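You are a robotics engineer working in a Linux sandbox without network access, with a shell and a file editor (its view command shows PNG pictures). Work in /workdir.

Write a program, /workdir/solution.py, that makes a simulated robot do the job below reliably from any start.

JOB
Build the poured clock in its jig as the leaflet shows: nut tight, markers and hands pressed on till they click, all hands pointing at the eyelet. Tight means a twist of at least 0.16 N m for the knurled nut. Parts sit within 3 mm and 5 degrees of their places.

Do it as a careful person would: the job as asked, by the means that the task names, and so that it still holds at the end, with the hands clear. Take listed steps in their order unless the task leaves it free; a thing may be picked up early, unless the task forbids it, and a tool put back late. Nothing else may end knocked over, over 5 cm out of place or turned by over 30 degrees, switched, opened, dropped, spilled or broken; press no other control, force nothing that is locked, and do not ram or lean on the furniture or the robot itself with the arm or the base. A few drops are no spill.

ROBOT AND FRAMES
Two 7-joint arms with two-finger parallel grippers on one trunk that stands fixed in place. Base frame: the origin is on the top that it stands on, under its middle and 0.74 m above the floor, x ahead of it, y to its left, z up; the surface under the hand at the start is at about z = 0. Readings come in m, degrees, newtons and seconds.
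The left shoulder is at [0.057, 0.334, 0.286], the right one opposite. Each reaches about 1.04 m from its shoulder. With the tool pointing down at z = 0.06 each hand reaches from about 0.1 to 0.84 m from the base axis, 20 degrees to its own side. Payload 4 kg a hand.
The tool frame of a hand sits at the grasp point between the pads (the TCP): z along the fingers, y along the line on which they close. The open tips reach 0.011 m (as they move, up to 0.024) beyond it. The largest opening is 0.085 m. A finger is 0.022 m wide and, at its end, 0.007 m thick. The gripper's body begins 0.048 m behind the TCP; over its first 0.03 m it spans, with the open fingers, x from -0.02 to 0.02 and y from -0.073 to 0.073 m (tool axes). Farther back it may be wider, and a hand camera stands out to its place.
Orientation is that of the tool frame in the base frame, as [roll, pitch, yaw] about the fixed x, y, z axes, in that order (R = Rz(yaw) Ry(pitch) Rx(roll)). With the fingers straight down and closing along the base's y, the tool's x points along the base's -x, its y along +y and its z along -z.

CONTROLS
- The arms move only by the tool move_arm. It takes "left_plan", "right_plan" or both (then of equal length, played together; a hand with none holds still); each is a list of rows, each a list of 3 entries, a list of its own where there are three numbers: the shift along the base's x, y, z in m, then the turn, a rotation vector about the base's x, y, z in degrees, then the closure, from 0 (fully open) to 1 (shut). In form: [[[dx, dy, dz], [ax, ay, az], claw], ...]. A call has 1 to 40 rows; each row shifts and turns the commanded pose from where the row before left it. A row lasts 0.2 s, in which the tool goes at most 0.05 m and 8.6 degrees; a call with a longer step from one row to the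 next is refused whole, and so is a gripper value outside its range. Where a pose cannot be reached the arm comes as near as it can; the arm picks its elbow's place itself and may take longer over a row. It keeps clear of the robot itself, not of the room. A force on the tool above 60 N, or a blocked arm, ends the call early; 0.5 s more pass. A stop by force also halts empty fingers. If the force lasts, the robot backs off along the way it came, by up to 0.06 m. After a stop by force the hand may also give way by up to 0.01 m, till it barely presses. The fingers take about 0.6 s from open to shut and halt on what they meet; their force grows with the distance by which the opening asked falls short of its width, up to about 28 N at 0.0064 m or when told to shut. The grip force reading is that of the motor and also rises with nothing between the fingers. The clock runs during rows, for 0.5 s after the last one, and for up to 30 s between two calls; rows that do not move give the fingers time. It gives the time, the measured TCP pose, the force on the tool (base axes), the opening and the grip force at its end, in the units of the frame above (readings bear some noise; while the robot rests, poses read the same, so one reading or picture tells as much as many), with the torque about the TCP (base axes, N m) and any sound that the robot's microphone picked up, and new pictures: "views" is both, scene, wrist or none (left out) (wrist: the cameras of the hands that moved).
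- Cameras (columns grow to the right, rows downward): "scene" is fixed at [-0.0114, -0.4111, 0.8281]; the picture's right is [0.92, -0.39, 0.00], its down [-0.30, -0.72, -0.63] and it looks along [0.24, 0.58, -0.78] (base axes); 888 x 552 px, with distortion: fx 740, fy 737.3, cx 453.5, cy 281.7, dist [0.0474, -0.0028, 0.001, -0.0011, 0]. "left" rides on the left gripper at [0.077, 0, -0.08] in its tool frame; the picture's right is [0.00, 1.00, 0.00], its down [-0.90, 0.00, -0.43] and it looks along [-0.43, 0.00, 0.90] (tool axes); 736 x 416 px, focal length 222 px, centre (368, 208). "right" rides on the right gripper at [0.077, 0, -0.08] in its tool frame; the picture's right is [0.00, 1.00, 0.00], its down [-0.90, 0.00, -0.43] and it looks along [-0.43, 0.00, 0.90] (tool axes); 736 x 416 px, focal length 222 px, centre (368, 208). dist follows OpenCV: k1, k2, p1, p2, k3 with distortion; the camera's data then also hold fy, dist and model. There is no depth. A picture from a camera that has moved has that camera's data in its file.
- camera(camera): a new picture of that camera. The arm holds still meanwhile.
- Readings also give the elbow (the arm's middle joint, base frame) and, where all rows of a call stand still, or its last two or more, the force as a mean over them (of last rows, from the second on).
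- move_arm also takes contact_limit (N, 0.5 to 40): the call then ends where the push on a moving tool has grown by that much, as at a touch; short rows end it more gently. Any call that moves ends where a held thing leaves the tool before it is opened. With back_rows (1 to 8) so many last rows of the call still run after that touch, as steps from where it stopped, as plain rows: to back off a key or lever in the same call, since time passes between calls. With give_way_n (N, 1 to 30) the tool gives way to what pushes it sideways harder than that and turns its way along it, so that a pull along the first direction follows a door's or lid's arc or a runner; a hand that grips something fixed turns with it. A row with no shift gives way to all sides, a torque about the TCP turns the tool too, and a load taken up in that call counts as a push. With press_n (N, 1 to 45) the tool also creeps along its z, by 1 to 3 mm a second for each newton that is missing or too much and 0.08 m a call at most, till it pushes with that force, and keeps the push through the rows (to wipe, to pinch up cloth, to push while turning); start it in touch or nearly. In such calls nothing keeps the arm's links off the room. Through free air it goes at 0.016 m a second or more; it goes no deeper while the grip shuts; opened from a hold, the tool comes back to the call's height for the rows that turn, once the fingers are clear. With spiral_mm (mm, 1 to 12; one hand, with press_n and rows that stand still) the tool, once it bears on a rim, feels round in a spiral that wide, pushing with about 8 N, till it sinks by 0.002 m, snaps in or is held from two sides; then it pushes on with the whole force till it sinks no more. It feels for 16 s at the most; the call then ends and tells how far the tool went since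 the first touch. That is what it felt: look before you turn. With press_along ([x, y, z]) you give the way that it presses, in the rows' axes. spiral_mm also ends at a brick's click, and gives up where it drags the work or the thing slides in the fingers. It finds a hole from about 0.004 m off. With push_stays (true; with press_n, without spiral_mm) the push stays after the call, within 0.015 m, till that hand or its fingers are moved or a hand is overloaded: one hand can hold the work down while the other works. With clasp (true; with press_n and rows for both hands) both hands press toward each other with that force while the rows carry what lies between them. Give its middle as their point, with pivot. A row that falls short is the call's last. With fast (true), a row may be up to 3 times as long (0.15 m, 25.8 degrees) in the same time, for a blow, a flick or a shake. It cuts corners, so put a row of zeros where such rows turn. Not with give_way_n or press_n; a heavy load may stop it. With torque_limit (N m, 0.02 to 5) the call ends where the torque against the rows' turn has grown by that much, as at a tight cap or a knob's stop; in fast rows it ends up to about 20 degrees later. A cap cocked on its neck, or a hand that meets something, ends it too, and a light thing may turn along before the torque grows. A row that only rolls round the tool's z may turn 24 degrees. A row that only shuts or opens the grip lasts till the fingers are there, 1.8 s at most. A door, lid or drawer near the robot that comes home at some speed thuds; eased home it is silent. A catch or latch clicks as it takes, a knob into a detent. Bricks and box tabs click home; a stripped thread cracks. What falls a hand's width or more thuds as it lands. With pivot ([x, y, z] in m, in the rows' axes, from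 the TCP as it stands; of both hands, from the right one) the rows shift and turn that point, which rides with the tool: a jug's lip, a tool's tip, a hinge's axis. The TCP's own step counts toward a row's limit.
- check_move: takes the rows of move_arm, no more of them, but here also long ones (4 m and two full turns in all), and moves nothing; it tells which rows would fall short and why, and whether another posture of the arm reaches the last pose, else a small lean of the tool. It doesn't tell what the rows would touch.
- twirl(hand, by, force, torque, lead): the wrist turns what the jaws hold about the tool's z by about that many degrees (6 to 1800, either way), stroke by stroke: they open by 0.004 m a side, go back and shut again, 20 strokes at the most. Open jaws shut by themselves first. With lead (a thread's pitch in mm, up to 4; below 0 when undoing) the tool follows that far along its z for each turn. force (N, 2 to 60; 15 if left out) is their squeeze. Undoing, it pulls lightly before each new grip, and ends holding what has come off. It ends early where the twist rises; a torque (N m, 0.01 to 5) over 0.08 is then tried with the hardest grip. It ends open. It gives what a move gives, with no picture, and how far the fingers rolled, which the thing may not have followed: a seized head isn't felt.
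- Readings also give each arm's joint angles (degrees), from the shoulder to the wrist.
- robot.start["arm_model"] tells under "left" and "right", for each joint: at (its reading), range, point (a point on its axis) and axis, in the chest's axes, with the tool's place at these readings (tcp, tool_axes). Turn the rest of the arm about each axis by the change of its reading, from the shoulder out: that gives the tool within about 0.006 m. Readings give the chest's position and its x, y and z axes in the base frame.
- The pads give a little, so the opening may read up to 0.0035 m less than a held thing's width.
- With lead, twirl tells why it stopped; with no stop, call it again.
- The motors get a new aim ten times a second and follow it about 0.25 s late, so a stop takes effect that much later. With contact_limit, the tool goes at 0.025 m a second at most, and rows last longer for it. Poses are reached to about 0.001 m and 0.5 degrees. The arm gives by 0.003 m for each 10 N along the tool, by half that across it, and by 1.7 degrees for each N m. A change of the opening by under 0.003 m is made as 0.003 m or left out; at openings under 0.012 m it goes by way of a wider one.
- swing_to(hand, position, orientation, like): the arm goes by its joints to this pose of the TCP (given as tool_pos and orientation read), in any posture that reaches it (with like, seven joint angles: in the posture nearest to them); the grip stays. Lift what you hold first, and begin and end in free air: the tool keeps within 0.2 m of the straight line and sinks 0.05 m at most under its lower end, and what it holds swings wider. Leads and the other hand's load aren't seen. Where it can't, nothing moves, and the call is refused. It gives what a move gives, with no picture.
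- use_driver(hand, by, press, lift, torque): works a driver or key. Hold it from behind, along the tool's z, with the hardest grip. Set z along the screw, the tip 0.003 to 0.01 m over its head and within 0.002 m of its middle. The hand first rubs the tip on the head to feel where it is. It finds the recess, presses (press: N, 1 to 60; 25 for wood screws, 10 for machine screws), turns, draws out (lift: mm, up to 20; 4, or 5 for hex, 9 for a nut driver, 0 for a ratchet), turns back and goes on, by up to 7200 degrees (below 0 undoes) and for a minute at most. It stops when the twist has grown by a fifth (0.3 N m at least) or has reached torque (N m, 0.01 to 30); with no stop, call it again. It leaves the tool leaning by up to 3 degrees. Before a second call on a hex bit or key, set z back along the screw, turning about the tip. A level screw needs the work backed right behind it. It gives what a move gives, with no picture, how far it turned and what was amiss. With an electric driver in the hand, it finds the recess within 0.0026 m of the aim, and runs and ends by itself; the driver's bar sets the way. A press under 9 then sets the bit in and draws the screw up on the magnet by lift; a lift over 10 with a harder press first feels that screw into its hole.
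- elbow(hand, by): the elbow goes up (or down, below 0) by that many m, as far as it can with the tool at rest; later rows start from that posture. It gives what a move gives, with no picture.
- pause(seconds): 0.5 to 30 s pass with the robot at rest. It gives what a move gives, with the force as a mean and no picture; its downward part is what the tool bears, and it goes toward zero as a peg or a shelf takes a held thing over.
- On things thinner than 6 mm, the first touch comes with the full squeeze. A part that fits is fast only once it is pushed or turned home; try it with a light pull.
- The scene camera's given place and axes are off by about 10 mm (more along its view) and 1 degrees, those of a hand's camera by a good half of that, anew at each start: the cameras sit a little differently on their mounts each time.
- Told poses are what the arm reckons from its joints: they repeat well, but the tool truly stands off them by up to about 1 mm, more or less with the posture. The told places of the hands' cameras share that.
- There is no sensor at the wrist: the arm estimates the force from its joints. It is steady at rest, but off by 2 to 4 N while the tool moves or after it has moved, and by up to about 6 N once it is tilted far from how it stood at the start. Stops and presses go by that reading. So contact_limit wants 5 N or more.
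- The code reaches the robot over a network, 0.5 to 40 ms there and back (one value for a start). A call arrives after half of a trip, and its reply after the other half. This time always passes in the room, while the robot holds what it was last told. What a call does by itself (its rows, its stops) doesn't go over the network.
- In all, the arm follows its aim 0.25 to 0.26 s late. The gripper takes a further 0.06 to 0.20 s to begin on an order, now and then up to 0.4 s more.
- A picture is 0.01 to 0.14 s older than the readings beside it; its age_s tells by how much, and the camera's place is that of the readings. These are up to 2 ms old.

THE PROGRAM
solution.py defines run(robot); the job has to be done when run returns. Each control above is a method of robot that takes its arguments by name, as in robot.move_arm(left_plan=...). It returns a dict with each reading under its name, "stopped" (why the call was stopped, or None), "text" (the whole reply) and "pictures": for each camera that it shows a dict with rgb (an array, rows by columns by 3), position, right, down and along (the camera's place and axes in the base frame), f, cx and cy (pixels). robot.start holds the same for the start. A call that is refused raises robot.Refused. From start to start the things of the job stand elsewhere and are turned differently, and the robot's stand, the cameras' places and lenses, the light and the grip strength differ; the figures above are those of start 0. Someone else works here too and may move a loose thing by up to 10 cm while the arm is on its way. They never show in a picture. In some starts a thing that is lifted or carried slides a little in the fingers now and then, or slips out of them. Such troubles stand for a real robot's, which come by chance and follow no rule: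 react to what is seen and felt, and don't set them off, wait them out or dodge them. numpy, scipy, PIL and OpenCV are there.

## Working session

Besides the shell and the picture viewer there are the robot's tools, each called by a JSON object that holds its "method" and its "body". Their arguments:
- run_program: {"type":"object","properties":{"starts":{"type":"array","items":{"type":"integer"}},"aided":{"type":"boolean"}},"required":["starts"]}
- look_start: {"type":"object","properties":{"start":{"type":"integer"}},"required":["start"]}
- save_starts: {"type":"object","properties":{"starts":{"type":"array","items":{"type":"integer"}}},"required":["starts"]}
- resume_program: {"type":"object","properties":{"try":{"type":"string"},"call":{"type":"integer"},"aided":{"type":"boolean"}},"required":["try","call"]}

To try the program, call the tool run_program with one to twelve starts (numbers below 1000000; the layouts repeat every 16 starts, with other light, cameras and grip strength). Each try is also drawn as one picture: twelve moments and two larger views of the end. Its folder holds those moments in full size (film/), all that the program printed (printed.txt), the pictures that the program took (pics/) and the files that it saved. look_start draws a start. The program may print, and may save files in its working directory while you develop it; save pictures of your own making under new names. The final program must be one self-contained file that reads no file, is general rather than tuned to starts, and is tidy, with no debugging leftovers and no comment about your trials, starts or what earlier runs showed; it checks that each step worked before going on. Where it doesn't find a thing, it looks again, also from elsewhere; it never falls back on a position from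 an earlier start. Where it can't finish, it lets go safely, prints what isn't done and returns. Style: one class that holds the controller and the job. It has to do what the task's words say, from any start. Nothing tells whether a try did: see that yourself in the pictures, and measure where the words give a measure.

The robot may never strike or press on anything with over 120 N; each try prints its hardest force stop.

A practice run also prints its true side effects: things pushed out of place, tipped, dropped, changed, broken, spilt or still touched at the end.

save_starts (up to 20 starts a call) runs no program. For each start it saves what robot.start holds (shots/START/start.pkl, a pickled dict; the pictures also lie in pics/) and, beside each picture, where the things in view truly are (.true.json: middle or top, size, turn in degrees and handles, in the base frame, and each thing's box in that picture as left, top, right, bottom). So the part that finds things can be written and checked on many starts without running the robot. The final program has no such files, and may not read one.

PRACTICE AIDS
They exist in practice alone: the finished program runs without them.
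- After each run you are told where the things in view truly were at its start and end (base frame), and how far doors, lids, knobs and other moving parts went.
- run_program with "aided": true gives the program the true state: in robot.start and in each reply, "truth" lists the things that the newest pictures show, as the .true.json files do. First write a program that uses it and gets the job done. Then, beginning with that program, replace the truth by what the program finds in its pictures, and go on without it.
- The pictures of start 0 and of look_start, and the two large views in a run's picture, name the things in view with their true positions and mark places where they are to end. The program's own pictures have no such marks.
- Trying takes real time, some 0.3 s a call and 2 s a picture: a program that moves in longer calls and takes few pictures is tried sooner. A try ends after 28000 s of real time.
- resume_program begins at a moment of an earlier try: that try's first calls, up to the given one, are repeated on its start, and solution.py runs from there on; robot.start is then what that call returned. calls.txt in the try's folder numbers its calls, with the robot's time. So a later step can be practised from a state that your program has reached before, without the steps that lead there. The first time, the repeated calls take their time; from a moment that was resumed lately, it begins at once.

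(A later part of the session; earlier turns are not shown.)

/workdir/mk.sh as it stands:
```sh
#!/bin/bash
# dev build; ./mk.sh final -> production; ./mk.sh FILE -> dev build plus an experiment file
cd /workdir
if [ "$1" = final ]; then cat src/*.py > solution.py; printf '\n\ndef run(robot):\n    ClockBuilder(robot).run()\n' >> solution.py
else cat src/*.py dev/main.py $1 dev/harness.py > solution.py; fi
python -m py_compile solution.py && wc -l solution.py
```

```bash
cd /workdir && sed -n 371,705p src/f_robot.py
```

```text
        goal = seen.pose @ np.linalg.inv(thing.pose) @ grasp.pose
        thing.pose = seen.pose
        self.failed.append(goal)
        free = self.move(hand, backed(goal, 22), 5, contact_limit=10) and self.move(hand, goal, 4, contact_limit=6)
        if np.linalg.norm(self.pose(hand)[:3, 3] - goal[:3, 3]) > (4 if free else 2.5):
            raise RuntimeError(f"the fingers did not get down beside the {part.name}")
        if not free:
            self.move(hand, backed(self.aim[hand], 0.6))
        grip = np.linalg.inv(self.pose(hand)) @ seen.pose
        grip[1, 3] -= apply(grip, UP * 7.5 if part.kind == "marker" else np.zeros(3))[1]
        self.set_grip(hand, part.width - 4 if part is RUBBER else 0)
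        if abs(self.width(hand) - grasp.width) > 2.5:
            self.set_grip(hand, grasp.opening)
            raise RuntimeError(f"the fingers missed the {part.name}")
        self.failed.pop()
        self.forget(thing)
        self.load[hand] = SimpleNamespace(part=part, grip=grip, width=self.width(hand), rest=on_the_table(thing))
        self.back_off(hand)
        return grasp

    def release(self, hand):
        """Lets go and backs off; returns the part where it was left."""
        load = self.load[hand]
        left = SimpleNamespace(part=load.part, pose=self.pose(hand) @ load.grip, views=[])
        self.load[hand] = None
        self.set_grip(hand, load.width + 9)
        self.back_off(hand)
        return left

    def set_down(self, hand):
        """Puts the load on a free spot of the table that is easy to reach; returns it as a loose thing."""
        load, room = self.load[hand], self.room(ahead=True)
        free = ndimage.distance_transform_edt(room[..., 0] < 5) * BENCH_CELL
        needed = 20 + max(np.linalg.norm(body.corners, axis=1).max() for body in load.part.solids)

        def bother(spot):
            return (sum(max(0, abs(apart(spot, self.arms[arm].shoulder) - 470) - 160) for arm in HANDS) / 15
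                    + apart(spot, self.aim[hand][:3, 3]) / 200 - min(look_up(free, spot), needed + 25) / 12)

        spots = grid_over((120, -500), (self.leaflet - 70, 400), 20).reshape(-1, 3)
        spots = sorted(spots[look_up(free, spots) > needed], key=bother)[:8]
        rests = [frame(spot, rot("z", turn)) @ load.rest for spot in spots for turn in range(0, 360, 30)]
        choice = self.go_over_best([self.option(hand, rest @ np.linalg.inv(load.grip), 40, load.width + 9, room,
                                                bother(rest[:3, 3]), rest=rest) for rest in rests])
        self.move(hand, shifted(choice.pose, 8 * UP))
        self.move(hand, shifted(choice.pose, -3 * UP), 2, contact_limit=5)
        thing = self.release(hand)
        thing.pose = choice.rest
        self.loose.append(thing)
        return thing

    def hand_over(self, giver):
        """The other hand takes the marker, held by its peg, by the head; returns that hand."""
        taker, load = OTHER[giver], self.load[giver]
        heading, meeting = -90 * SIDE[taker], np.array([400, self.clock[1, 3] + 140, 200])
        taking = frame(meeting, tool_axes(heading, 90) @ rot("z", 180)) @ frame(UP * -fingertip(load.part.width))
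        grip = frame(UP * (fingertip(load.part.width) + load.part.tips), rot("x", 180))
        givings = [taking @ grip @ frame(np.zeros(3), rot("z", turn)) @ np.linalg.inv(load.grip)
                   for turn in range(0, 360, 2)]
        giving = max(givings, key=lambda pose: pose[2, 0] - pose[2, 2])
        self.go_over_best([self.option(giver, giving, 0, 0)])
        self.go_over_best([self.option(taker, taking, 50, 34)], alone=False)
        taking = self.pose(giver) @ np.linalg.inv(giving) @ taking
        self.move(taker, backed(taking, 15))
        if not self.move(taker, taking, 3, contact_limit=6):
            self.move(taker, backed(self.aim[taker], 2))
        self.set_grip(taker, 0)
        if abs(self.width(taker) - load.part.width) > 2.5:
            self.set_grip(taker, 34)
            raise RuntimeError(f"the {taker} hand missed the {load.part.name}")
        self.load[taker] = SimpleNamespace(part=load.part, grip=grip, width=self.width(taker), rest=np.eye(4))
        self.release(giver)
        return taker

    def fetch(self, part, place=np.zeros(3)):
        """Returns the hand that holds such a part, gripped fit for mounting it at that place of the clock."""
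        point = apply(self.clock, place + UP * (part.seat + part.tips))
        costs = {hand: min(self.option(hand, grip_pose(point, heading, part.width), 0, 0).cost
                           for heading in range(0, 360, 30)) for hand in HANDS}
        able = [hand for hand in HANDS if costs[hand] < min(costs.values()) + 5]
        for _ in range(5):
            things = [thing for thing in self.loose if thing.part is part] or [self.seek(part)]
            grasp = self.pick(min(things, key=lambda thing: apart(place_of(thing), self.clock[:3, 3])), able)
            hand = self.hand_over(grasp.hand) if grasp.use == "pass" else grasp.hand
            if grasp.use != "move" and hand in able:
                return hand
            self.set_down(hand)
        raise RuntimeError(f"no good grip on a {part.name}")

    def free_hands(self):
        """Backs both hands off, sets down what they hold and notes what they lost."""
        for hand in HANDS:
            if self.load[hand] and not self.holds(hand):
                self.lost.append((self.load[hand].part, self.pose(hand)[:3, 3]))
                self.load[hand] = None
            if not self.load[hand] and self.opening[hand] < self.width(hand) - 1:
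                self.set_grip(hand, self.width(hand) + 8)
            self.aim[hand] = self.pose(hand)
            if not self.parked(hand):
                self.back_off(hand, 50)
        for hand in HANDS:
            if self.load[hand]:
                self.set_down(hand)

    def attempt(self, step, *arguments):
        """Does a step; after a mishap it frees the hands, finds what was lost and begins the step again."""
        for tries in range(TRIES):
            try:
                if tries:
                    self.free_hands()
                while self.lost:
                    self.seek(*self.lost[0])
                    self.lost.pop(0)
                return step(*arguments)
            except self.mishaps as mishap:
                if tries == TRIES - 1:
                    raise
                print(f"Trying again: {mishap}.")

    # ------------------------------------------------------------ the job

    def line_up(self, hand, place, turns, above):
        """Carries the load over its seat and lines it up from one look at both; returns the tool's pose there."""
        load = self.load[hand]
        seats = [self.clock @ frame(place + UP * load.part.seat, rot("z", turn)) for turn in turns]
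        room = self.room()
        choice = self.go_over_best([self.option(hand, seat @ np.linalg.inv(load.grip), above - load.part.seat,
                                                load.width + 9, room, seat=seat) for seat in seats])
        view = self.look(hand)
        held, anchor = self.load_seen(hand, view), refine([view], self.anchor.part, self.anchor.pose)
        load.grip = np.linalg.inv(self.pose(hand)) @ held.pose
        return anchor.pose @ np.linalg.inv(self.anchor.pose) @ choice.seat @ np.linalg.inv(load.grip)

    def slip_on(self, hand, goal, first, slack):
        """Lowers the load from the first height to within slack of the goal, trying round about where it catches."""
        self.move(hand, backed(goal, first), 15)
        self.clicked = False
        for offset in [np.zeros(2), *circle(0.9, count=6), *circle(1.8, count=8)]:
            trial = shifted(goal, np.r_[offset, 0])
            if offset.any():
                self.move(hand, at_height(self.aim[hand], self.aim[hand][2, 3] + 1.5))
                self.move(hand, at_height(trial, self.aim[hand][2, 3]))
            short = self.feel_down(hand, trial)
            if not self.holds(hand):
                break
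            if short < slack:
                return trial
        raise RuntimeError(f"the {self.load[hand].part.name} does not go on")

    def feel_top(self, hand, part, pose):
        """Sets the fingertips on a part that should lie at the pose; tells how much higher it is, and the tool's pose."""
        top = grip_pose(apply(pose, UP * part.top), heading_of(self.aim[hand]), part.straddle)
        self.move(hand, backed(top, 12))
        self.set_grip(hand, part.straddle)
        return self.feel_down(hand, top), top

    def leave_seated(self, hand):
        """Lets the load go and checks that it lies at its seat: by a look, and by touch if that leaves a doubt."""
        left = self.release(hand)
        seat = frame(self.clock[:3, 3] + UP * left.part.landing, left.pose[:3, :3])
        seen = identify([self.look(hand)], left.part, [seat], 2.5)
        if seen.fit < 0.6 or apart(place_of(seen), seat[:3, 3]) > 3:
            high, _ = self.feel_top(hand, left.part, seat)
            self.back_off(hand)
            if not -1.3 < high < 2.5:
                self.loose.append(left)
                raise RuntimeError(f"the {left.part.name} does not sit right")
        self.built.append(SimpleNamespace(part=left.part, pose=seat))

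    def clear_round_jig(self):
        """Moves away the markers that would be hard to take once the face is in the jig."""
        def hindered(thing):
            now, then = (min(grasp.cost for grasp in self.grasps(thing, HANDS, ahead)) for ahead in (False, True))
            return then > max(4, now + 1)

        for marker in [thing for thing in self.loose if thing.part.kind == "marker" and hindered(thing)]:
            self.set_down(self.pick(marker).hand)

    def mount_movement(self):
        hand = self.fetch(MOVEMENT)
        self.slip_on(hand, self.line_up(hand, np.zeros(3), range(0, 360, 90), 70), 10, 2.5)
        self.leave_seated(hand)

    def mount_washer(self, part):
        hand = self.fetch(part)
        self.slip_on(hand, self.line_up(hand, np.zeros(3), range(0, 360, 30), 95), 86 - part.seat, part.landing - part.seat + 3 - min(0, part.tips))
        self.leave_seated(hand)

    def carry_face(self, hold, poses, **options):
        return self.follow({hand: [pose @ hold[hand] for pose in poses] for hand in HANDS}, **options)

    def reach_round_face(self, face, seat):
        """Brings both hands over the face's rim in a way that also lets them set it on its seat."""
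        room, ways = self.room(face), []
        for angle in range(0, 360, 10):
            for flips in ((0, 0), (180, 180), (180, 0)):
                options = [self.option(hand, pose @ hold, 60, CRADLE_OPENING, room) for pose in (face.pose, seat)
                           for hand, hold in cradle(angle, flips, -4).items()]
                across = abs(wrap(bearing(options[0].pose[:3, 3] - options[1].pose[:3, 3]) - 90)) / 60
                ways.append((sum(option.cost for option in options) + across ** 2, angle, flips, options[:2]))
        above = [at_height(pose, 100) for pose in (face.pose, seat)]
        carry = [face.pose, *between(*above, 30), seat]
        for cost, angle, flips, options in sorted(ways, key=lambda way: way[0])[:12]:
            if cost == np.inf:
                break
            with suppress(RuntimeError):
                self.go_over_best(options[:1])
                self.go_over_best(options[1:], alone=False)
                if self.reachable({hand: [pose @ hold for pose in carry]
                                   for hand, hold in cradle(angle, flips, 0).items()}):
                    return angle, flips
        raise RuntimeError("the face is out of reach")

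    def mount_face(self):
        face = next((thing for thing in self.loose if thing.part is FACE), None) or self.seek(FACE)
        seat = at_height(self.clock, FACE.seat)
        way = self.reach_round_face(face, seat)
        seen = identify([self.look(hand) for hand in HANDS], FACE, [face.pose])
        if seen.quality < SURE:
            self.forget(face)
            self.seek(FACE, place_of(face))
            raise RuntimeError("the face was not where it had been")
        loose, tight = cradle(*way, -4), cradle(*way, 6)
        self.carry_face(loose, between(at_height(seen.pose, seen.pose[2, 3] + 60), seen.pose, 12))
        for squeeze in (0, 2, 4, 6):
            self.carry_face(cradle(*way, squeeze), [seen.pose])
        lifted, over = at_height(seen.pose, 100), at_height(seat, 100)
        self.carry_face(tight, between(seen.pose, lifted, 7) + between(lifted, over, 18, least=8)
                        + between(over, at_height(over, 88), 6))
        over = at_height(over, 88)
        self.forget(face)
        if apart(*(self.pose(hand)[:3, 3] for hand in HANDS)) < apart(*(hold[:3, 3] for hold in tight.values())) + 5:
            self.seek(FACE, seat[:3, 3])
            raise RuntimeError("the face left the hands")
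        held = refine([self.look(hand) for hand in HANDS], FACE, over, (3, 3, 2, 1.5, 1.5, 5), wide=(8, 5))
        correction = np.linalg.inv(held.pose if held.quality > SURE else over) @ over
        correction = frame(correction[:3, 3], rot("z", bearing(correction[:3, 0])))
        self.carry_face(tight, [pose @ correction for pose in [over] * 2 + between(over, at_height(seat, 52), 4)])
        self.carry_face(tight, [pose @ correction for pose in between(at_height(seat, 52), at_height(seat, 43), 2)],
                        contact_limit=6)
        self.carry_face(loose, [seat @ correction] * 2 + between(seat, at_height(seat, 110), 15))
        placed = identify([self.look(hand) for hand in HANDS], FACE, [seat], loose=(3, 3, 3, 2, 2, 5))
        if placed.quality < SURE or abs(placed.pose[2, 3] - FACE.seat) > 2 or placed.pose[2, 2] < np.cos(np.radians(2)):
            self.loose.append(placed)
            raise RuntimeError("the face does not sit right")
        self.anchor = refine(placed.views, FACE, seat)
        self.clock = at_height(self.anchor.pose, 0)
        self.built.append(self.anchor)

    def roll(self, hand, angle, step, **options):
        """Turns the tool about its own axis, clockwise if above 0; tells how far it turned and if it got to the end."""
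        start, count = self.aim[hand], int(np.ceil(max(1, abs(angle) / step)))
        done = self.follow({hand: [turned(start, -angle * n / count) for n in range(1, count + 1)]}, **options)
        return wrap(heading_of(start) - heading_of(self.pose(hand)) - angle / 2) + angle / 2, done

    def tighten_nut(self):
        """Screws the nut down, stroke by stroke, till three strokes in a row meet the torque; then feels its height."""
        seat = self.clock[:3, 3] + NUT.seat * UP
        easiest = {hand: bearing(self.arms[hand].shoulder - seat) for hand in HANDS}
        choice = self.go_over_best([self.option(hand, grip_pose(seat + 2 * UP, easiest[hand] + STROKE / 2, NUT.width), 45,
                                                NUT.width + 9) for hand in HANDS])
        hand, grip = choice.hand, choice.pose
        self.move(hand, grip, 6, contact_limit=8)
        total, stops = 0.0, 0
        while stops < 3:
            self.set_grip(hand, 0)
            if abs(self.width(hand) - NUT.width) > 2.5 or total > 11 * 360:
                raise RuntimeError("the nut does not get tight")
            if total < 360:
                self.move(hand, backed(self.aim[hand], -1))
            went, free = self.roll(hand, STROKE, 12 if total < 7 * 360 else 24, torque_limit=NUT_TORQUE)
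            total, stops = total + max(went, 20), 0 if free else stops + 1 if went < 30 else 1
            self.set_grip(hand, NUT.width + 9)
            self.move(hand, frame(grip[:3, 3], self.aim[hand][:3, :3]))
            self.roll(hand, 30 * round(wrap(heading_of(self.aim[hand]) - heading_of(grip)) / 30), 24)
        high, _ = self.feel_top(hand, NUT, frame(seat))
        self.back_off(hand)
        if high > 1.8:
            raise RuntimeError("the nut binds before it is down")
        self.built[-1].pose = frame(seat)

    def push(self, hand, pose, force):
        """Pushes with that force on what the tool touches at the pose, then eases off."""
        self.move(hand, backed(pose, -force / STIFFNESS), 1.5)
        self.move(hand, self.pose(hand), 3)

    def press_home(self, hand, goal):
        """Pushes the load on till it clicks; if it slides in the fingers first, the fingertips press on its top."""
        part, seat = self.load[hand].part, goal @ self.load[hand].grip
        self.push(hand, goal, 18)
        placed = self.release(hand)
        if not self.clicked:
            _, top = self.feel_top(hand, part, seat)
            for force in (22, 32):
                if not self.clicked:
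                    self.push(hand, top, force)
            self.back_off(hand)
        if not self.clicked:
            self.loose.append(placed)
            raise RuntimeError(f"the {part.name} does not click")
        self.built.append(placed)

    def mount_marker(self, hour):
        hand = self.fetch(SMALL if hour % 3 else LARGE, HOURS[hour])
        goal = self.line_up(hand, HOURS[hour], range(0, 360, 20), 72)
        self.press_home(hand, self.slip_on(hand, goal, 8, 3.8))

    def mount_hand(self, part):
        hand = self.fetch(part)
        goal = self.line_up(hand, np.zeros(3), [0], 95)
        self.press_home(hand, self.slip_on(hand, goal, 86 - part.seat, 3.5))

    def steps(self):
        return ([("finding the kit", self.take_bearings), ("clearing round the jig", self.clear_round_jig),
                 ("movement", self.mount_movement), ("rubber washer", self.mount_washer, RUBBER),
                 ("face", self.mount_face), ("steel washer", self.mount_washer, STEEL),
                 ("nut", self.mount_washer, NUT), ("tightening the nut", self.tighten_nut)]
                + [(f"marker {hour or 12}", self.mount_marker, hour)
                   for hour in sorted(range(12), key=lambda hour: hour % 3 > 0)]
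                + [(part.name, self.mount_hand, part) for part in (HOUR_HAND, MINUTE_HAND, SECOND_HAND)])

    def run(self):
        steps = self.steps()
        try:
            while steps:
                self.attempt(*steps[0][1:])
                steps.pop(0)
            print("The clock is built.")
        except self.mishaps as mishap:
            print(f"Gave up: {mishap}. Not done: {', '.join(step[0] for step in steps)}.")
            with suppress(*self.mishaps):
                self.free_hands()
        for hand in HANDS:
            with suppress(*self.mishaps):
                self.park(hand)
```

{"method": "resume_program", "body": {"try": "031_start51", "call": 186, "aided": true}}

```text
start 51: the program ran to its end; ended at 469 s after 131 calls; force stops 0; side effects: none; picture: runs/032_start51/film.png
truly, at the start (base frame, m): clock movement middle [0.445, 0.237, 0.027], turned -35.0 degrees; poured clock face middle [0.232, 0.176, 0.048], turned -63.0 degrees; rubber washer middle [0.468, -0.167, 0.018], turned -88.0 degrees; steel washer middle [0.469, -0.219, 0.017], turned -88.0 degrees; large hour marker middle [0.161, -0.116, 0.008], turned 178.0 degrees; small hour marker middle [0.28, -0.231, 0.016], turned -90.0 degrees; small hour marker middle [0.473, -0.098, 0.008], turned 170.0 degrees; large hour marker middle [0.133, -0.296, 0.008], turned 93.0 degrees; small hour marker middle [0.375, -0.195, 0.008], turned -123.0 degrees; small hour marker middle [0.162, -0.156, 0.008], turned -151.0 degrees; large hour marker middle [0.28, -0.269, 0.016], turned -90.0 degrees; small hour marker middle [0.277, -0.365, 0.006], turned 180.0 degrees; large hour marker middle [0.318, -0.231, 0.016], turned -90.0 degrees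; small hour marker middle [0.242, -0.269, 0.016], turned -90.0 degrees; small hour marker middle [0.367, -0.277, 0.008], turned 87.0 degrees; knurled nut middle [0.471, -0.271, 0.02], turned -88.0 degrees
truly, at the end (base frame, m): clock movement middle [0.315, -0.05, 0.055], turned -1.0 degrees; poured clock face middle [0.315, -0.049, 0.05], turned -91.0 degrees; rubber washer middle [0.315, -0.049, 0.045], turned -59.0 degrees; steel washer middle [0.316, -0.049, 0.054], turned -120.0 degrees; large hour marker middle [0.161, -0.116, 0.008], turned 178.0 degrees; small hour marker middle [0.28, -0.231, 0.016], turned -90.0 degrees; small hour marker middle [0.473, -0.098, 0.008], turned 170.0 degrees; large hour marker middle [0.133, -0.296, 0.008], turned 93.0 degrees; small hour marker middle [0.375, -0.195, 0.008], turned -123.0 degrees; small hour marker middle [0.162, -0.156, 0.008], turned -151.0 degrees; large hour marker middle [0.28, -0.269, 0.016], turned -90.0 degrees; small hour marker middle [0.277, -0.365, 0.006], turned 180.0 degrees; large hour marker middle [0.318, -0.231, 0.016], turned -90.0 degrees; small hour marker middle [0.242, -0.269, 0.016], turned -90.0 degrees; small hour marker middle [0.367, -0.277, 0.008], turned 87.0 degrees; knurled nut middle [0.315, -0.05, 0.058], turned -107.0 degrees
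The clock is built.
```

```bash
cd /workdir && rm -f dev/resume.txt dev/last.txt && ./mk.sh && grep -n "TORQUE" runs/032_start51/dbg.txt | head -40; cat dev/main.py; cat dev/harness.py
```

```text
1581 solution.py
10:  * TORQUE stop at 25: before -0.230 after -0.240 loaded 0.050 released 0.040 went 7.8
17:  * TORQUE free: before 0.000 after -0.180
24:  * TORQUE free: before -0.160 after -0.140
31:  * TORQUE free: before -0.050 after -0.250
37:  * TORQUE free: before -0.030 after -0.310
43:  * TORQUE free: before 0.140 after -0.170
49:  * TORQUE free: before -0.110 after -0.170
55:  * TORQUE free: before -0.170 after -0.100
61:  * TORQUE free: before -0.070 after -0.160
67:  * TORQUE free: before -0.080 after -0.080
73:  * TORQUE free: before -0.100 after -0.130
81:  * TORQUE stop at 26: before -0.190 after -0.090 loaded -0.170 released -0.180 went 8.0
89:  * TORQUE stop at 42: before -0.150 after -0.050 loaded 0.000 released 0.000 went 7.7
97:  * TORQUE stop at 150: before -0.170 after 0.090 loaded 0.050 released 0.050 went 8.0
105:  * TORQUE stop at 130: before -0.180 after -0.070 loaded -0.150 released -0.150 went 7.8
113:  * TORQUE stop at 15: before -0.260 after -0.090 loaded -0.190 released -0.190 went 7.9
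119:  * TORQUE free: before 0.000 after 0.020
127:  * TORQUE stop at 50: before -0.190 after -0.170 loaded -0.160 released -0.180 went 8.0
135:  * TORQUE stop at 10: before -0.120 after -0.240 loaded -0.120 released -0.240 went 7.7
143:  * TORQUE stop at 19: before -0.100 after -0.130 loaded 0.030 released -0.150 went 7.7

def _wrap(name, after):
    f = getattr(ClockBuilder, name)
    def g(self, *a, **k):
        r = f(self, *a, **k)
        try: after(self, r, *a, **k)
        except Exception: dbg('WRAPERR', _tb.format_exc()[-300:])
        return r
    setattr(ClockBuilder, name, g)
def _desc(t):
    return '%s %s ax%s yaw%.1f q%.2f' % (t.part.name, place_of(t), np.round(t.pose[:3, 2], 1), bearing(t.pose[:3, 0]), getattr(t, 'quality', 0))
def _true(self, t):
    T = [u for u in self.robot.truth or [] if t.part.name.split()[0] in u['name']]
    if not T: return ''
    u = min(T, key=lambda u: apart(np.array(u['centre']) * 1000, place_of(t)))
    return 'TRUE %s tilt%s yaw%s' % (np.array(u['centre']) * 1000, u['tilt'], u['yaw'])
_wrap('take_stock', lambda s, r, v: [dbg('  * jig', _desc(s.jig), 'leaflet %.0f' % s.leaflet, {h: (c.offset, c.mount[:3, 3]) for h, c in s.cameras.items()})] + [dbg('  * stock', _desc(t)) for t in s.loose])
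_wrap('confirm', lambda s, r, t, v: dbg('  * confirm', _desc(t), '->', r and (place_of(r) - place_of(t), round(r.quality, 2)), _true(s, t)))
_wrap('load_seen', lambda s, r, h, v: dbg('  * held', r.part.name, 'd', (np.linalg.inv(s.pose(h)) @ r.pose)[:3, 3] - s.load[h].grip[:3, 3], 'dyaw %.1f q%.2f' % (wrap(bearing(r.pose[:3, 0]) - bearing((s.pose(h) @ s.load[h].grip)[:3, 0])), r.quality), 'at', apply(r.pose, UP * r.part.top / 2), _true(s, r)))
_wrap('feel_down', lambda s, r, h, g, *a: dbg('  * short %.1f' % r, a, s.clicked))
_wrap('go_over_best', lambda s, r, o, **k: dbg('  * over', r.hand, getattr(r, 'use', ''), r.pose[:3, 3], 'h%.0f lean%.0f cost%.1f' % (heading_of(r.pose), np.degrees(np.arccos(-r.pose[2, 2] * 0.999999)), r.cost)))
_wrap('seek', lambda s, r, *a: dbg('  * seek', _desc(r), _true(s, r)))
_wrap('feel_top', lambda s, r, h, p, q: dbg('  * top', p.name, '%.1f' % r[0]))
_wrap('line_up', lambda s, r, *a: dbg('  * lineup shift', (r[:3, 3] - s.aim[a[0]][:3, 3])[:2], 'meas-aim', s.pose(a[0])[:3, 3] - s.aim[a[0]][:3, 3]))
_wrap('gauge_height', lambda s, r, h, *a: dbg('  * gauge', h, s.cameras[h].offset, s.cameras[h].mount[:3, 3]))
_wrap('pick', lambda s, r, t, *a: dbg('  * picked', t.part.name, r.use, 'w%.1f force %.1f' % (s.width(r.hand), s.state[r.hand + '_gripper_force'])))
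_lu = {}
_wrap('line_up', lambda s, r, *a: _lu.update(goal=r))
_wrap('push', lambda s, r, h, g, f: dbg('  * push', h, f, s.clicked, 'base', s.pose(h)[:3, 3] - (_lu['goal'] if s.load[h] else g)[:3, 3]))
_ident = identify
def identify(views, part, *a, **k):
    r = _ident(views, part, *a, **k)
    if part.kind in ('face', 'jig') and r.quality > 0.25: dbg('  * ident', _desc(r), 'tilt %.1f' % np.degrees(np.arccos(min(1, r.pose[2, 2]))))
    return r
_refine = refine
def refine(views, part, pose, *a, **k):
    r = _refine(views, part, pose, *a, **k)
    if k.get('wide'): dbg('  * wide', _desc(r), 'moved', r.pose[:3, 3] - pose[:3, 3])
    return r
_print = print
def print(*a, **k):
    _print(*a, **k)
    if 'file' not in k: dbg('!!!', *a)
def dev_main(robot):
    import os
    if os.path.exists('/workdir/dev/resume.txt'):
        src, n = open('/workdir/dev/resume.txt').read().split()
        d = _pk.load(open('/workdir/runs/%s/state%s.pkl' % (src, n), 'rb'))
        parts = {(p.name, len(p.solids)): p for p in globals().values() if isinstance(p, SimpleNamespace) and hasattr(p, 'solids')}
        b = ClockBuilder.__new__(ClockBuilder); b.__dict__.update(d); b.robot = robot; b.mishaps = (RuntimeError, ValueError, robot.Refused)
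        for t in b.loose + b.built + [b.jig, b.anchor]: t.part = parts[t.part.name, len(t.part.solids)]
        first = int(n)
    else:
        b = ClockBuilder(robot); first = 0
    steps = b.steps()[first:]
    last = int(os.environ.get('LAST', open('/workdir/dev/last.txt').read() if os.path.exists('/workdir/dev/last.txt') else 99))
    def marked(i, name, f):
        def g(*a):
            if g.fresh:
                g.fresh = False
                dbg('==== step %d %s after call %d t=%.0f' % (i, name, robot.n, robot.st.get('time', 0)))
                if i:
                    for t in b.loose + b.built + [b.jig, b.anchor]:
                        for v in getattr(t, 'views', []): v.maps = {}
                    if i in (1, 2, 3, 4, 5, 6, 7, 8, 12, 20): _pk.dump({k: v for k, v in b.__dict__.items() if k not in ('robot', 'steps', 'mishaps')}, open('state%d.pkl' % i, 'wb'))
            return f(*a)
        g.fresh = True
        return g
    b.steps = lambda: [(s[0], marked(i + first, s[0], s[1]), *s[2:]) for i, s in enumerate(steps) if i + first <= last]
    b.run()
    _pk.dump(b.cameras, open('cal.pkl', 'wb'))


# ======== DEV HARNESS
import pickle as _pk, time as _tm, traceback as _tb
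np.set_printoptions(precision=1, suppress=True, linewidth=200)
_F = open('dbg.txt', 'w')
def dbg(*a): print(*a, file=_F, flush=True)
class Spy:
    def __init__(s, robot):
        s.r = robot; s.start = robot.start; s.Refused = robot.Refused; s.n = 0; s.st = robot.start; s.pics = []; s.truth = robot.start.get('truth'); s.t0 = _tm.time()
    def __getattr__(s, name):
        def call(**kw):
            s.n += 1
            try: r = getattr(s.r, name)(**kw)
            except s.Refused as e:
                dbg('#%d' % s.n, name, 'REFUSED', str(e)[:200]); raise
            if 'time' in r: s.st = r
            if r.get('truth'): s.truth = r['truth']
            if name == 'camera':
                h = kw['camera']; p = {k: v for k, v in r['pictures'][h].items() if k != 'rgb'}
                p.update(n=s.n, hand=h, truth=r.get('truth'), st={k: v for k, v in s.st.items() if k not in ('pictures', 'text', 'truth', 'arm_model')})
                s.pics.append(p); dbg('#%d cam %s' % (s.n, h[0]))
            elif name == 'check_move':
                if 'every row' not in r['text']: dbg('#%d check' % s.n, r['text'][:230].replace('\n', ' | '))
            else:
                hs = [h for h in HANDS if h + '_plan' in kw or kw.get('hand') == h]
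                ex = [l[:110] for l in r['text'].split('\n') if not l.startswith(('time', 'left', 'right', 'chest'))]
                opt = {k: v for k, v in kw.items() if not k.endswith('_plan') and k not in ('hand', 'position', 'orientation', 'like')}
                dbg('#%d t%.0f' % (s.n, r['time']), name[:5], *['%s %s %s w%.1f F%s q%s' % (h[0], np.array(r[h + '_tool_pos']) * 1000, np.round(r[h + '_orientation']).astype(int), r[h + '_grip_width'] * 1000, np.array(r[h + '_ft_force']), np.round(r[h + '_joint angles']).astype(int)) for h in hs], opt or '', ex or '')
            return r
        return call
    def save(s):
        _pk.dump(s.pics, open('log.pkl', 'wb')); dbg('REAL %.0f s, cpu %.0f s, %d pics, %.0f MB' % (_tm.time() - s.t0, _tm.process_time(), len(s.pics), __import__('resource').getrusage(0).ru_maxrss / 1000))
def run(robot):
    spy = Spy(robot)
    try: dev_main(spy)
    except Exception:
        dbg(_tb.format_exc()); print(_tb.format_exc()[-600:])
    spy.save()
```

```bash
cd /workdir && cut -c1-220 runs/032_start51/dbg.txt | sed -n '1,30p;76,160p'
```

```text
==== step 7 tightening the nut after call 0 t=273
#2 t277 move_ r [315.1 -50.2 125.4] [180   0 123] w31.8 F[1.6 0.1 0. ] q[ 43  24  -6 115   4  41  72]  
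  * over right  [315.9 -49.6  80.6] h-57 lean0 cost0.4
#3 t280 move_ r [314.6 -49.7  80.1] [180   0 123] w31.8 F[ 1.4 -0.4  0.8] q[ 44  30  -5 118   5  33  70] {'contact_limit': 8} 
#4 t281 move_ r [314.9 -50.1  81. ] [180   0 123] w22.6 F[ 1.8 -0.8  0.1] q[ 43  30  -6 117   5  33  71]  
#5 t282 move_ r [314.9 -50.1  81. ] [180   0 123] w22.6 F[ 1.4 -1.   2.7] q[ 43  30  -6 117   5  33  71]  
#6 t283 move_ r [314.9 -50.   81. ] [-180    0   98] w22.6 F[ 0.5 -1.6  0. ] q[ 49  29   3 118  -3  33  53] {'torque_limit': 0.2} ['stopped in row 4 (right hand): the torque grew by the amount asked; the commanded pose i
#7 t284 move_ r [314.9 -49.8  80.9] [180   0  90] w22.6 F[ 1.  -1.1 -0.9] q[ 51  29   5 118  -4  33  47]  
#8 t285 move_ r [314.8 -49.8  80.9] [180   0  90] w31.4 F[ 1.1 -1.1 -0.9] q[ 51  29   5 118  -4  33  47]  
  * TORQUE stop at 25: before -0.230 after -0.240 loaded 0.050 released 0.040 went 7.8
#9 t286 move_ r [314.9 -49.8  80.9] [180   0  90] w31.4 F[ 1.2 -1.1 -1.1] q[ 51  29   5 118  -4  33  47]  
#10 t286 move_ r [316.5 -49.2  81.2] [180   0  90] w31.4 F[ 0.6 -1.1 -0.8] q[ 51  29   5 117  -4  33  47]  
#11 t287 move_ r [315.7 -49.8  80.3] [180   0 120] w31.4 F[ 0.8 -0.4 -1.1] q[ 44  30  -4 117   4  33  69]  
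#12 t288 move_ r [315.5 -50.   80.3] [180   0 120] w22.6 F[ 0.5 -1.1 -1.2] q[ 44  30  -4 117   4  33  69]  
#13 t289 move_ r [315.5 -50.   80.3] [180   0 120] w22.6 F[ 0.  -1.2  1.2] q[ 44  30  -4 117   4  33  69]  
#14 t292 move_ r [315.2 -49.   80. ] [180   0 -31] w22.6 F[-0.8  0.1  3.6] q[ 76  34  40 118 -34  40 -45] {'torque_limit': 0.2} 
  * TORQUE free: before 0.000 after -0.180
#15 t294 move_ r [315.1 -49.1  79.9] [180   0 -31] w31.4 F[ 1.4 -0.5  0.2] q[ 76  34  40 118 -34  40 -45]  
#16 t294 move_ r [316.  -49.5  80.3] [180   0 -31] w31.4 F[ 0.9 -0.6  0.6] q[ 76  34  40 118 -34  40 -45]  
#17 t297 move_ r [316.3 -49.4  81. ] [180   0 120] w31.4 F[ 1.5 -0.2 -1.5] q[ 14  40 -48 116  43  44  31]  
#18 t298 move_ r [315.9 -49.4  80. ] [180   0 120] w22.6 F[ 0.2 -1.2 -1.2] q[ 15  40 -48 116  43  44  31]  
#19 t298 move_ r [315.8 -49.4  79.9] [180   0 120] w22.6 F[ 0.  -1.5  1.3] q[ 15  40 -48 116  43  44  30]  
#20 t302 move_ r [315.5 -49.4  79.5] [180   0 -30] w22.6 F[ 0.  -1.1 -0.6] q[ 43  30  -6 117   6  33 -84] {'torque_limit': 0.2} 
  * TORQUE free: before -0.160 after -0.140
#21 t304 move_ r [316.2 -49.7  79.5] [180   0 -30] w31.4 F[ 0.4 -1.3 -0.9] q[ 43  30  -6 117   6  33 -83]  
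#22 t305 move_ r [316.  -49.6  80.8] [180   0 -30] w31.4 F[ 0.6 -1.1 -0.9] q[ 43  30  -6 117   6  34 -83]  
#23 t307 move_ r [316.4 -49.1  80.7] [-180    0  119] w31.4 F[-0.5 -0.9  0. ] q[  5  51 -68 116  59  57  16]  
#24 t308 move_ r [315.8 -49.8  80.6] [-180    0  119] w22.6 F[-0.4 -2.2  0.6] q[  5  51 -68 116  59  57  16]  
#25 t309 move_ r [315.8 -49.8  80.6] [-180    0  119] w22.6 F[-0.3 -2.   2.6] q[  5  51 -68 116  59  57  16]  
#26 t312 move_ r [315.1 -49.2  80. ] [-180    0  -30] w22.6 F[-1.8 -0.6 -0.5] q[  26   34  -31  117   28   37 -105] {'torque_limit': 0.2} 
#64 t382 move_ r [315.9 -49.6  80.5] [-180    0  120] w31.8 F[ 1.5 -1.2  0.6] q[  2  74 -93 116  74  85   2]  
#65 t383 move_ r [315.9 -49.7  80.4] [-180    0  120] w22.6 F[ 1.4 -1.6  0.6] q[  2  74 -93 116  74  85   2]  
#66 t385 move_ r [315.7 -49.6  80.3] [-180    0   93] w22.6 F[-0.5 -0.2 -0.4] q[  2  71 -90 116  73  81 -23] {'torque_limit': 0.2} ['stopped in row 3 (right hand): the torque grew by the amount asked; the commanded pose 
#67 t386 move_ r [315.3 -49.9  80.2] [-180    0   85] w22.6 F[ 1.5 -0.4 -1.1] q[  2  70 -89 116  72  80 -30]  
#68 t387 move_ r [315.3 -49.9  80.2] [-180    0   85] w31.8 F[ 1.2 -0.4 -1.1] q[  2  70 -89 116  72  80 -30]  
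  * TORQUE stop at 26: before -0.190 after -0.090 loaded -0.170 released -0.180 went 8.0
#69 t388 move_ r [315.3 -49.9  80.2] [-180    0   85] w31.8 F[ 1.3 -0.5 -1.3] q[  2  70 -89 116  72  80 -30]  
#70 t388 move_ r [315.4 -49.9  80.2] [-180    0   85] w31.8 F[ 1.3 -0.4 -1.1] q[  2  70 -89 116  72  80 -30]  
#71 t389 move_ r [316.  -49.8  80.3] [-180    0  116] w31.8 F[ 0.6 -1.2 -0.5] q[  2  75 -94 116  75  86  -2]  
#72 t391 move_ r [315.8 -49.9  80. ] [-180    0  115] w22.6 F[ 0.3 -1.7 -0.2] q[  2  75 -94 116  75  86  -2]  
#73 t392 move_ r [315.3 -50.   79.9] [-180    0   73] w22.6 F[ 0.9 -0.7 -0.2] q[  2  70 -89 116  72  80 -43] {'torque_limit': 0.2} ['stopped in row 5 (right hand): the torque grew by the amount asked; the commanded pose 
#74 t394 move_ r [315.2 -49.9  79.9] [180   0  65] w22.6 F[ 0.  -0.9 -0.7] q[  2  69 -88 116  72  79 -50]  
#75 t395 move_ r [315.2 -49.9  79.9] [180   0  65] w31.8 F[ 0.1 -1.  -0.7] q[  2  69 -88 116  72  79 -50]  
  * TORQUE stop at 42: before -0.150 after -0.050 loaded 0.000 released 0.000 went 7.7
#76 t395 move_ r [315.2 -49.9  79.9] [180   0  65] w31.8 F[ 0.1 -1.  -0.6] q[  2  69 -88 116  72  79 -50]  
#77 t396 move_ r [316.5 -49.5  80.9] [-180    0   65] w31.8 F[ 0.  -0.3 -1. ] q[  2  69 -88 116  72  79 -50]  
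#78 t398 move_ r [316.  -49.6  80.5] [180  -1 125] w31.8 F[0.  0.1 0. ] q[  2  77 -96 116  76  89   7]  
#79 t399 move_ r [315.9 -49.6  80.4] [180  -1 125] w22.6 F[-0.3  0.   0. ] q[  2  77 -96 116  76  89   7]  
#80 t404 move_ r [315.8 -49.6  80. ] [180   0 -25] w22.6 F[-0.4  0.5 -0.7] q[   3   60  -78  116   66   68 -136] {'torque_limit': 0.2} ['stopped in row 13 (right hand): the torque grew by the amount asked; the commanded 
#81 t405 move_ r [315.7 -49.6  80. ] [-180    0  -33] w22.6 F[ 0.5  0.6 -1.2] q[   3   58  -76  116   65   66 -143]  
#82 t406 move_ r [315.7 -49.6  80. ] [-180    0  -33] w31.8 F[ 0.4  0.5 -1.4] q[   3   58  -76  116   65   66 -143]  
  * TORQUE stop at 150: before -0.170 after 0.090 loaded 0.050 released 0.050 went 8.0
#83 t407 move_ r [315.5 -49.7  79.9] [-180    0  -33] w31.8 F[ 0.6  0.8 -1.4] q[   3   58  -76  116   65   66 -143]  
#84 t408 move_ r [315.5 -49.7  79.9] [-180    0  -33] w31.8 F[ 0.5  0.8 -1.3] q[   3   58  -76  116   65   66 -143]  
#85 t411 move_ r [315.7 -49.6  80. ] [-180    0  117] w31.8 F[ 0.9 -0.2  0.5] q[  2  77 -96 116  76  90  -1]  
#86 t412 move_ r [315.4 -49.5  80.7] [-180    0  117] w22.6 F[ 0.  -0.5 -0.4] q[  2  77 -96 116  76  90  -1]  
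#87 t417 move_ r [315.4 -49.6  80.4] [-180    0  -13] w22.6 F[ 0.3 -1.2  0.9] q[   2   62  -81  116   68   71 -125] {'torque_limit': 0.2} ['stopped in row 12 (right hand): the torque grew by the amount asked; the command
#88 t418 move_ r [315.4 -49.6  80.3] [-180    0  -20] w22.6 F[-0.3 -0.3  0. ] q[   2   62  -80  116   68   70 -132]  
#89 t419 move_ r [315.4 -49.5  80.3] [-180    0  -20] w31.8 F[-0.5 -0.1 -0.2] q[   2   62  -80  116   68   70 -132]  
  * TORQUE stop at 130: before -0.180 after -0.070 loaded -0.150 released -0.150 went 7.8
#90 t420 move_ r [315.4 -49.5  80.3] [-180    0  -20] w31.8 F[-0.5  0.1 -0.1] q[   2   62  -80  116   68   70 -132]  
#91 t420 move_ r [315.4 -49.5  80.3] [-180    0  -20] w31.8 F[-0.5  0.  -0.2] q[   2   62  -80  116   68   70 -132]  
#92 t423 move_ r [316.3 -49.6  80.7] [-180    0  130] w31.8 F[ 1.2 -0.9 -1.1] q[  3  80 -98 115  77  92  11]  
#93 t424 move_ r [316.1 -49.7  80.6] [-180    0  130] w22.6 F[ 0.6 -1.  -1.2] q[  3  80 -98 115  77  92  11]  
#94 t425 move_ r [316.  -49.8  80.5] [-180    0  114] w22.6 F[ 0.7 -1.  -0.5] q[  2  78 -97 116  76  90  -4] {'torque_limit': 0.2} ['stopped in row 3 (right hand): the torque grew by the amount asked; the commanded pose 
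#95 t427 move_ r [315.8 -49.9  80.5] [-180    0  106] w22.6 F[ 0.3 -0.3  0.1] q[  2  77 -96 116  76  89 -12]  
#96 t428 move_ r [315.8 -49.9  80.5] [-180    0  106] w31.8 F[ 0.6 -0.5  0.2] q[  2  77 -96 116  76  89 -12]  
  * TORQUE stop at 15: before -0.260 after -0.090 loaded -0.190 released -0.190 went 7.9
#97 t428 move_ r [315.8 -49.9  80.5] [-180    0  106] w31.8 F[ 0.5 -0.5  0.2] q[  2  77 -96 116  76  89 -12]  
#98 t429 move_ r [315.8 -49.9  80.5] [-180    0  106] w31.8 F[ 0.6 -0.6  0.2] q[  2  77 -96 116  76  89 -12]  
#99 t430 move_ r [315.8 -49.6  80.1] [-180   -1  136] w31.8 F[-0.2 -0.5 -0.3] q[   3   82 -100  115   78   95   17]  
#100 t431 move_ r [315.7 -49.7  79.9] [-180   -1  136] w22.6 F[-0.4 -0.5 -0.3] q[   3   82 -100  115   78   95   17]  
#101 t434 move_ r [315.3 -50.4  80.1] [-180    0  -14] w22.6 F[-0.6  0.2 -0.4] q[   2   66  -85  116   70   75 -128] {'torque_limit': 0.2} 
  * TORQUE free: before 0.000 after 0.020
#102 t435 move_ r [315.7 -49.1  80. ] [-180    0  -14] w31.8 F[ 0.9  0.  -0.7] q[   2   66  -85  116   70   75 -128]  
#103 t436 move_ r [315.7 -49.1  80. ] [-180    0  -14] w31.8 F[ 0.9  0.1 -0.7] q[   2   66  -85  116   70   75 -128]  
#104 t439 move_ r [315.5 -49.4  79.7] [-180    0  136] w31.8 F[ 0.9 -0.8 -1.3] q[   3   82 -101  115   78   96   16]  
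#105 t440 move_ r [315.3 -49.3  80. ] [-180    0  136] w22.6 F[ 0.4 -0.5 -0.9] q[   3   82 -101  115   78   96   16]  
#106 t442 move_ r [315.4 -49.2  79.8] [-180    0   86] w22.6 F[ 0.  -1.3  0.1] q[  2  78 -97 116  76  90 -33] {'torque_limit': 0.2} ['stopped in row 5 (right hand): the torque grew by the amount asked; the commanded pose
#107 t443 move_ r [315.3 -49.   79.8] [-180    0   78] w22.6 F[ 0.3 -0.2  0. ] q[  2  77 -96 116  76  89 -41]  
#108 t444 move_ r [315.3 -49.   79.7] [-180    0   78] w31.8 F[ 0.2 -0.6  0. ] q[  2  77 -96 116  76  89 -41]  
  * TORQUE stop at 50: before -0.190 after -0.170 loaded -0.160 released -0.180 went 8.0
#109 t445 move_ r [315.3 -49.   79.7] [-180    0   78] w31.8 F[ 0.2 -0.5  0. ] q[  2  77 -96 116  76  89 -41]  
#110 t446 move_ r [316.3 -49.5  80.9] [-180    0   78] w31.8 F[ 0.7 -0.1 -0.2] q[  2  77 -96 116  76  89 -40]  
#111 t447 move_ r [315.8 -49.2  80.8] [-180   -1  108] w31.8 F[ 0.  -1.4  1.3] q[   3   81 -100  116   78   95  -12]  
#112 t448 move_ r [315.6 -49.3  80.7] [-180   -1  108] w22.6 F[-0.1 -1.1  0.8] q[   3   81 -100  116   78   95  -12]  
#113 t449 move_ r [315.4 -49.7  80.7] [-180    0   98] w22.6 F[-0.8 -1.8 -0.5] q[  3  80 -99 116  77  93 -22] {'torque_limit': 0.2} ['stopped in row 3 (right hand): the torque grew by the amount asked; the commanded pose
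#114 t450 move_ r [315.5 -49.3  80.7] [-180    0   90] w22.6 F[-0.7 -2.  -1.4] q[  2  79 -98 116  77  92 -29]  
#115 t451 move_ r [315.5 -49.3  80.6] [-180    0   90] w31.8 F[-0.6 -1.8 -1.5] q[  2  79 -98 116  77  92 -29]  
  * TORQUE stop at 10: before -0.120 after -0.240 loaded -0.120 released -0.240 went 7.7
#116 t452 move_ r [315.5 -49.3  80.6] [-180    0   90] w31.8 F[-0.6 -1.9 -1.4] q[  2  79 -98 116  77  92 -29]  
#117 t452 move_ r [315.6 -49.3  80.6] [-180    0   90] w31.8 F[-0.7 -1.8 -1.6] q[  2  79 -98 116  77  92 -29]  
#118 t453 move_ r [315.8 -49.7  80.1] [-180   -1  120] w31.8 F[ 0.4 -1.9 -0.4] q[   3   84 -102  116   78   98    0]  
#119 t454 move_ r [315.7 -49.7  80.1] [-180   -1  120] w22.6 F[-0.7 -2.3 -0.5] q[   3   84 -102  115   78   98    0]  
#120 t455 move_ r [315.1 -49.   80. ] [-179   -1  101] w22.9 F[ 1.  -0.9  0.4] q[  2  79 -98 115  76  91 -18] {'torque_limit': 0.2} ['stopped in row 3 (right hand): the torque grew by the amount asked; the commanded pose
#121 t457 move_ r [315.3 -49.2  80. ] [-179   -1   93] w23.3 F[ 1.1 -0.7  0. ] q[  2  78 -97 116  76  90 -26]  
#122 t458 move_ r [315.3 -49.1  80. ] [-179   -1   93] w31.1 F[ 1.1 -0.6 -0.2] q[  2  78 -97 116  76  90 -26]  
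  * TORQUE stop at 19: before -0.100 after -0.130 loaded 0.030 released -0.150 went 7.7
#123 t458 move_ r [315.3 -49.2  80. ] [-179   -1   93] w31.1 F[ 1.1 -0.6 -0.1] q[  2  78 -97 116  76  90 -26]  
#124 t459 move_ r [316.2 -49.6  80. ] [-179   -1   93] w31.1 F[ 0.7 -0.4 -0.2] q[  2  78 -97 116  76  90 -25]  
#125 t460 move_ r [316.5 -50.4  80.8] [-179   -1  123] w31.1 F[ 1.3 -1.5  0.4] q[   3   82 -101  115   78   96    4]  
#126 t461 move_ r [316.  -49.8  99.1] [-180    0  123] w31.1 F[ 1.8 -0.6 -0.9] q[   3   80 -102  114   76   97    3]  
#127 t462 move_ r [316.2 -49.8  99. ] [-180    0  123] w15.2 F[ 1.2 -0.9 -0.9] q[   3   80 -102  114   76   97    3]  
#128 t464 move_ r [315.9 -49.8  86.8] [-180    0  123] w15.2 F[ 1.5 -0.9  2.1] q[   4   81 -101  115   77   96    3] {'contact_limit': 6.0} ['stopped in row 6 (right hand): the force on the tool changed by as much as was
  * short 0.2 () False
  * top nut 0.2
#129 t465 move_ r [316.6 -50.1 147.2] [180   0 123] w15.2 F[ 0.5 -1.3 -0.6] q[   3   74 -106  111   69   98    5]  
!!! The clock is built.
#131 t469 move_ r [ 379.5 -480.1  259.7] [-180    0   90] w85.1 F[ 2.7  0.  -0.1] q[ -74   59 -111  104   54  100   51]  
  * over right  [ 380. -480.  260.] h-90 lean0 cost0.2
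REAL 226 s, cpu 3 s, 0 pics, 148 MB
```

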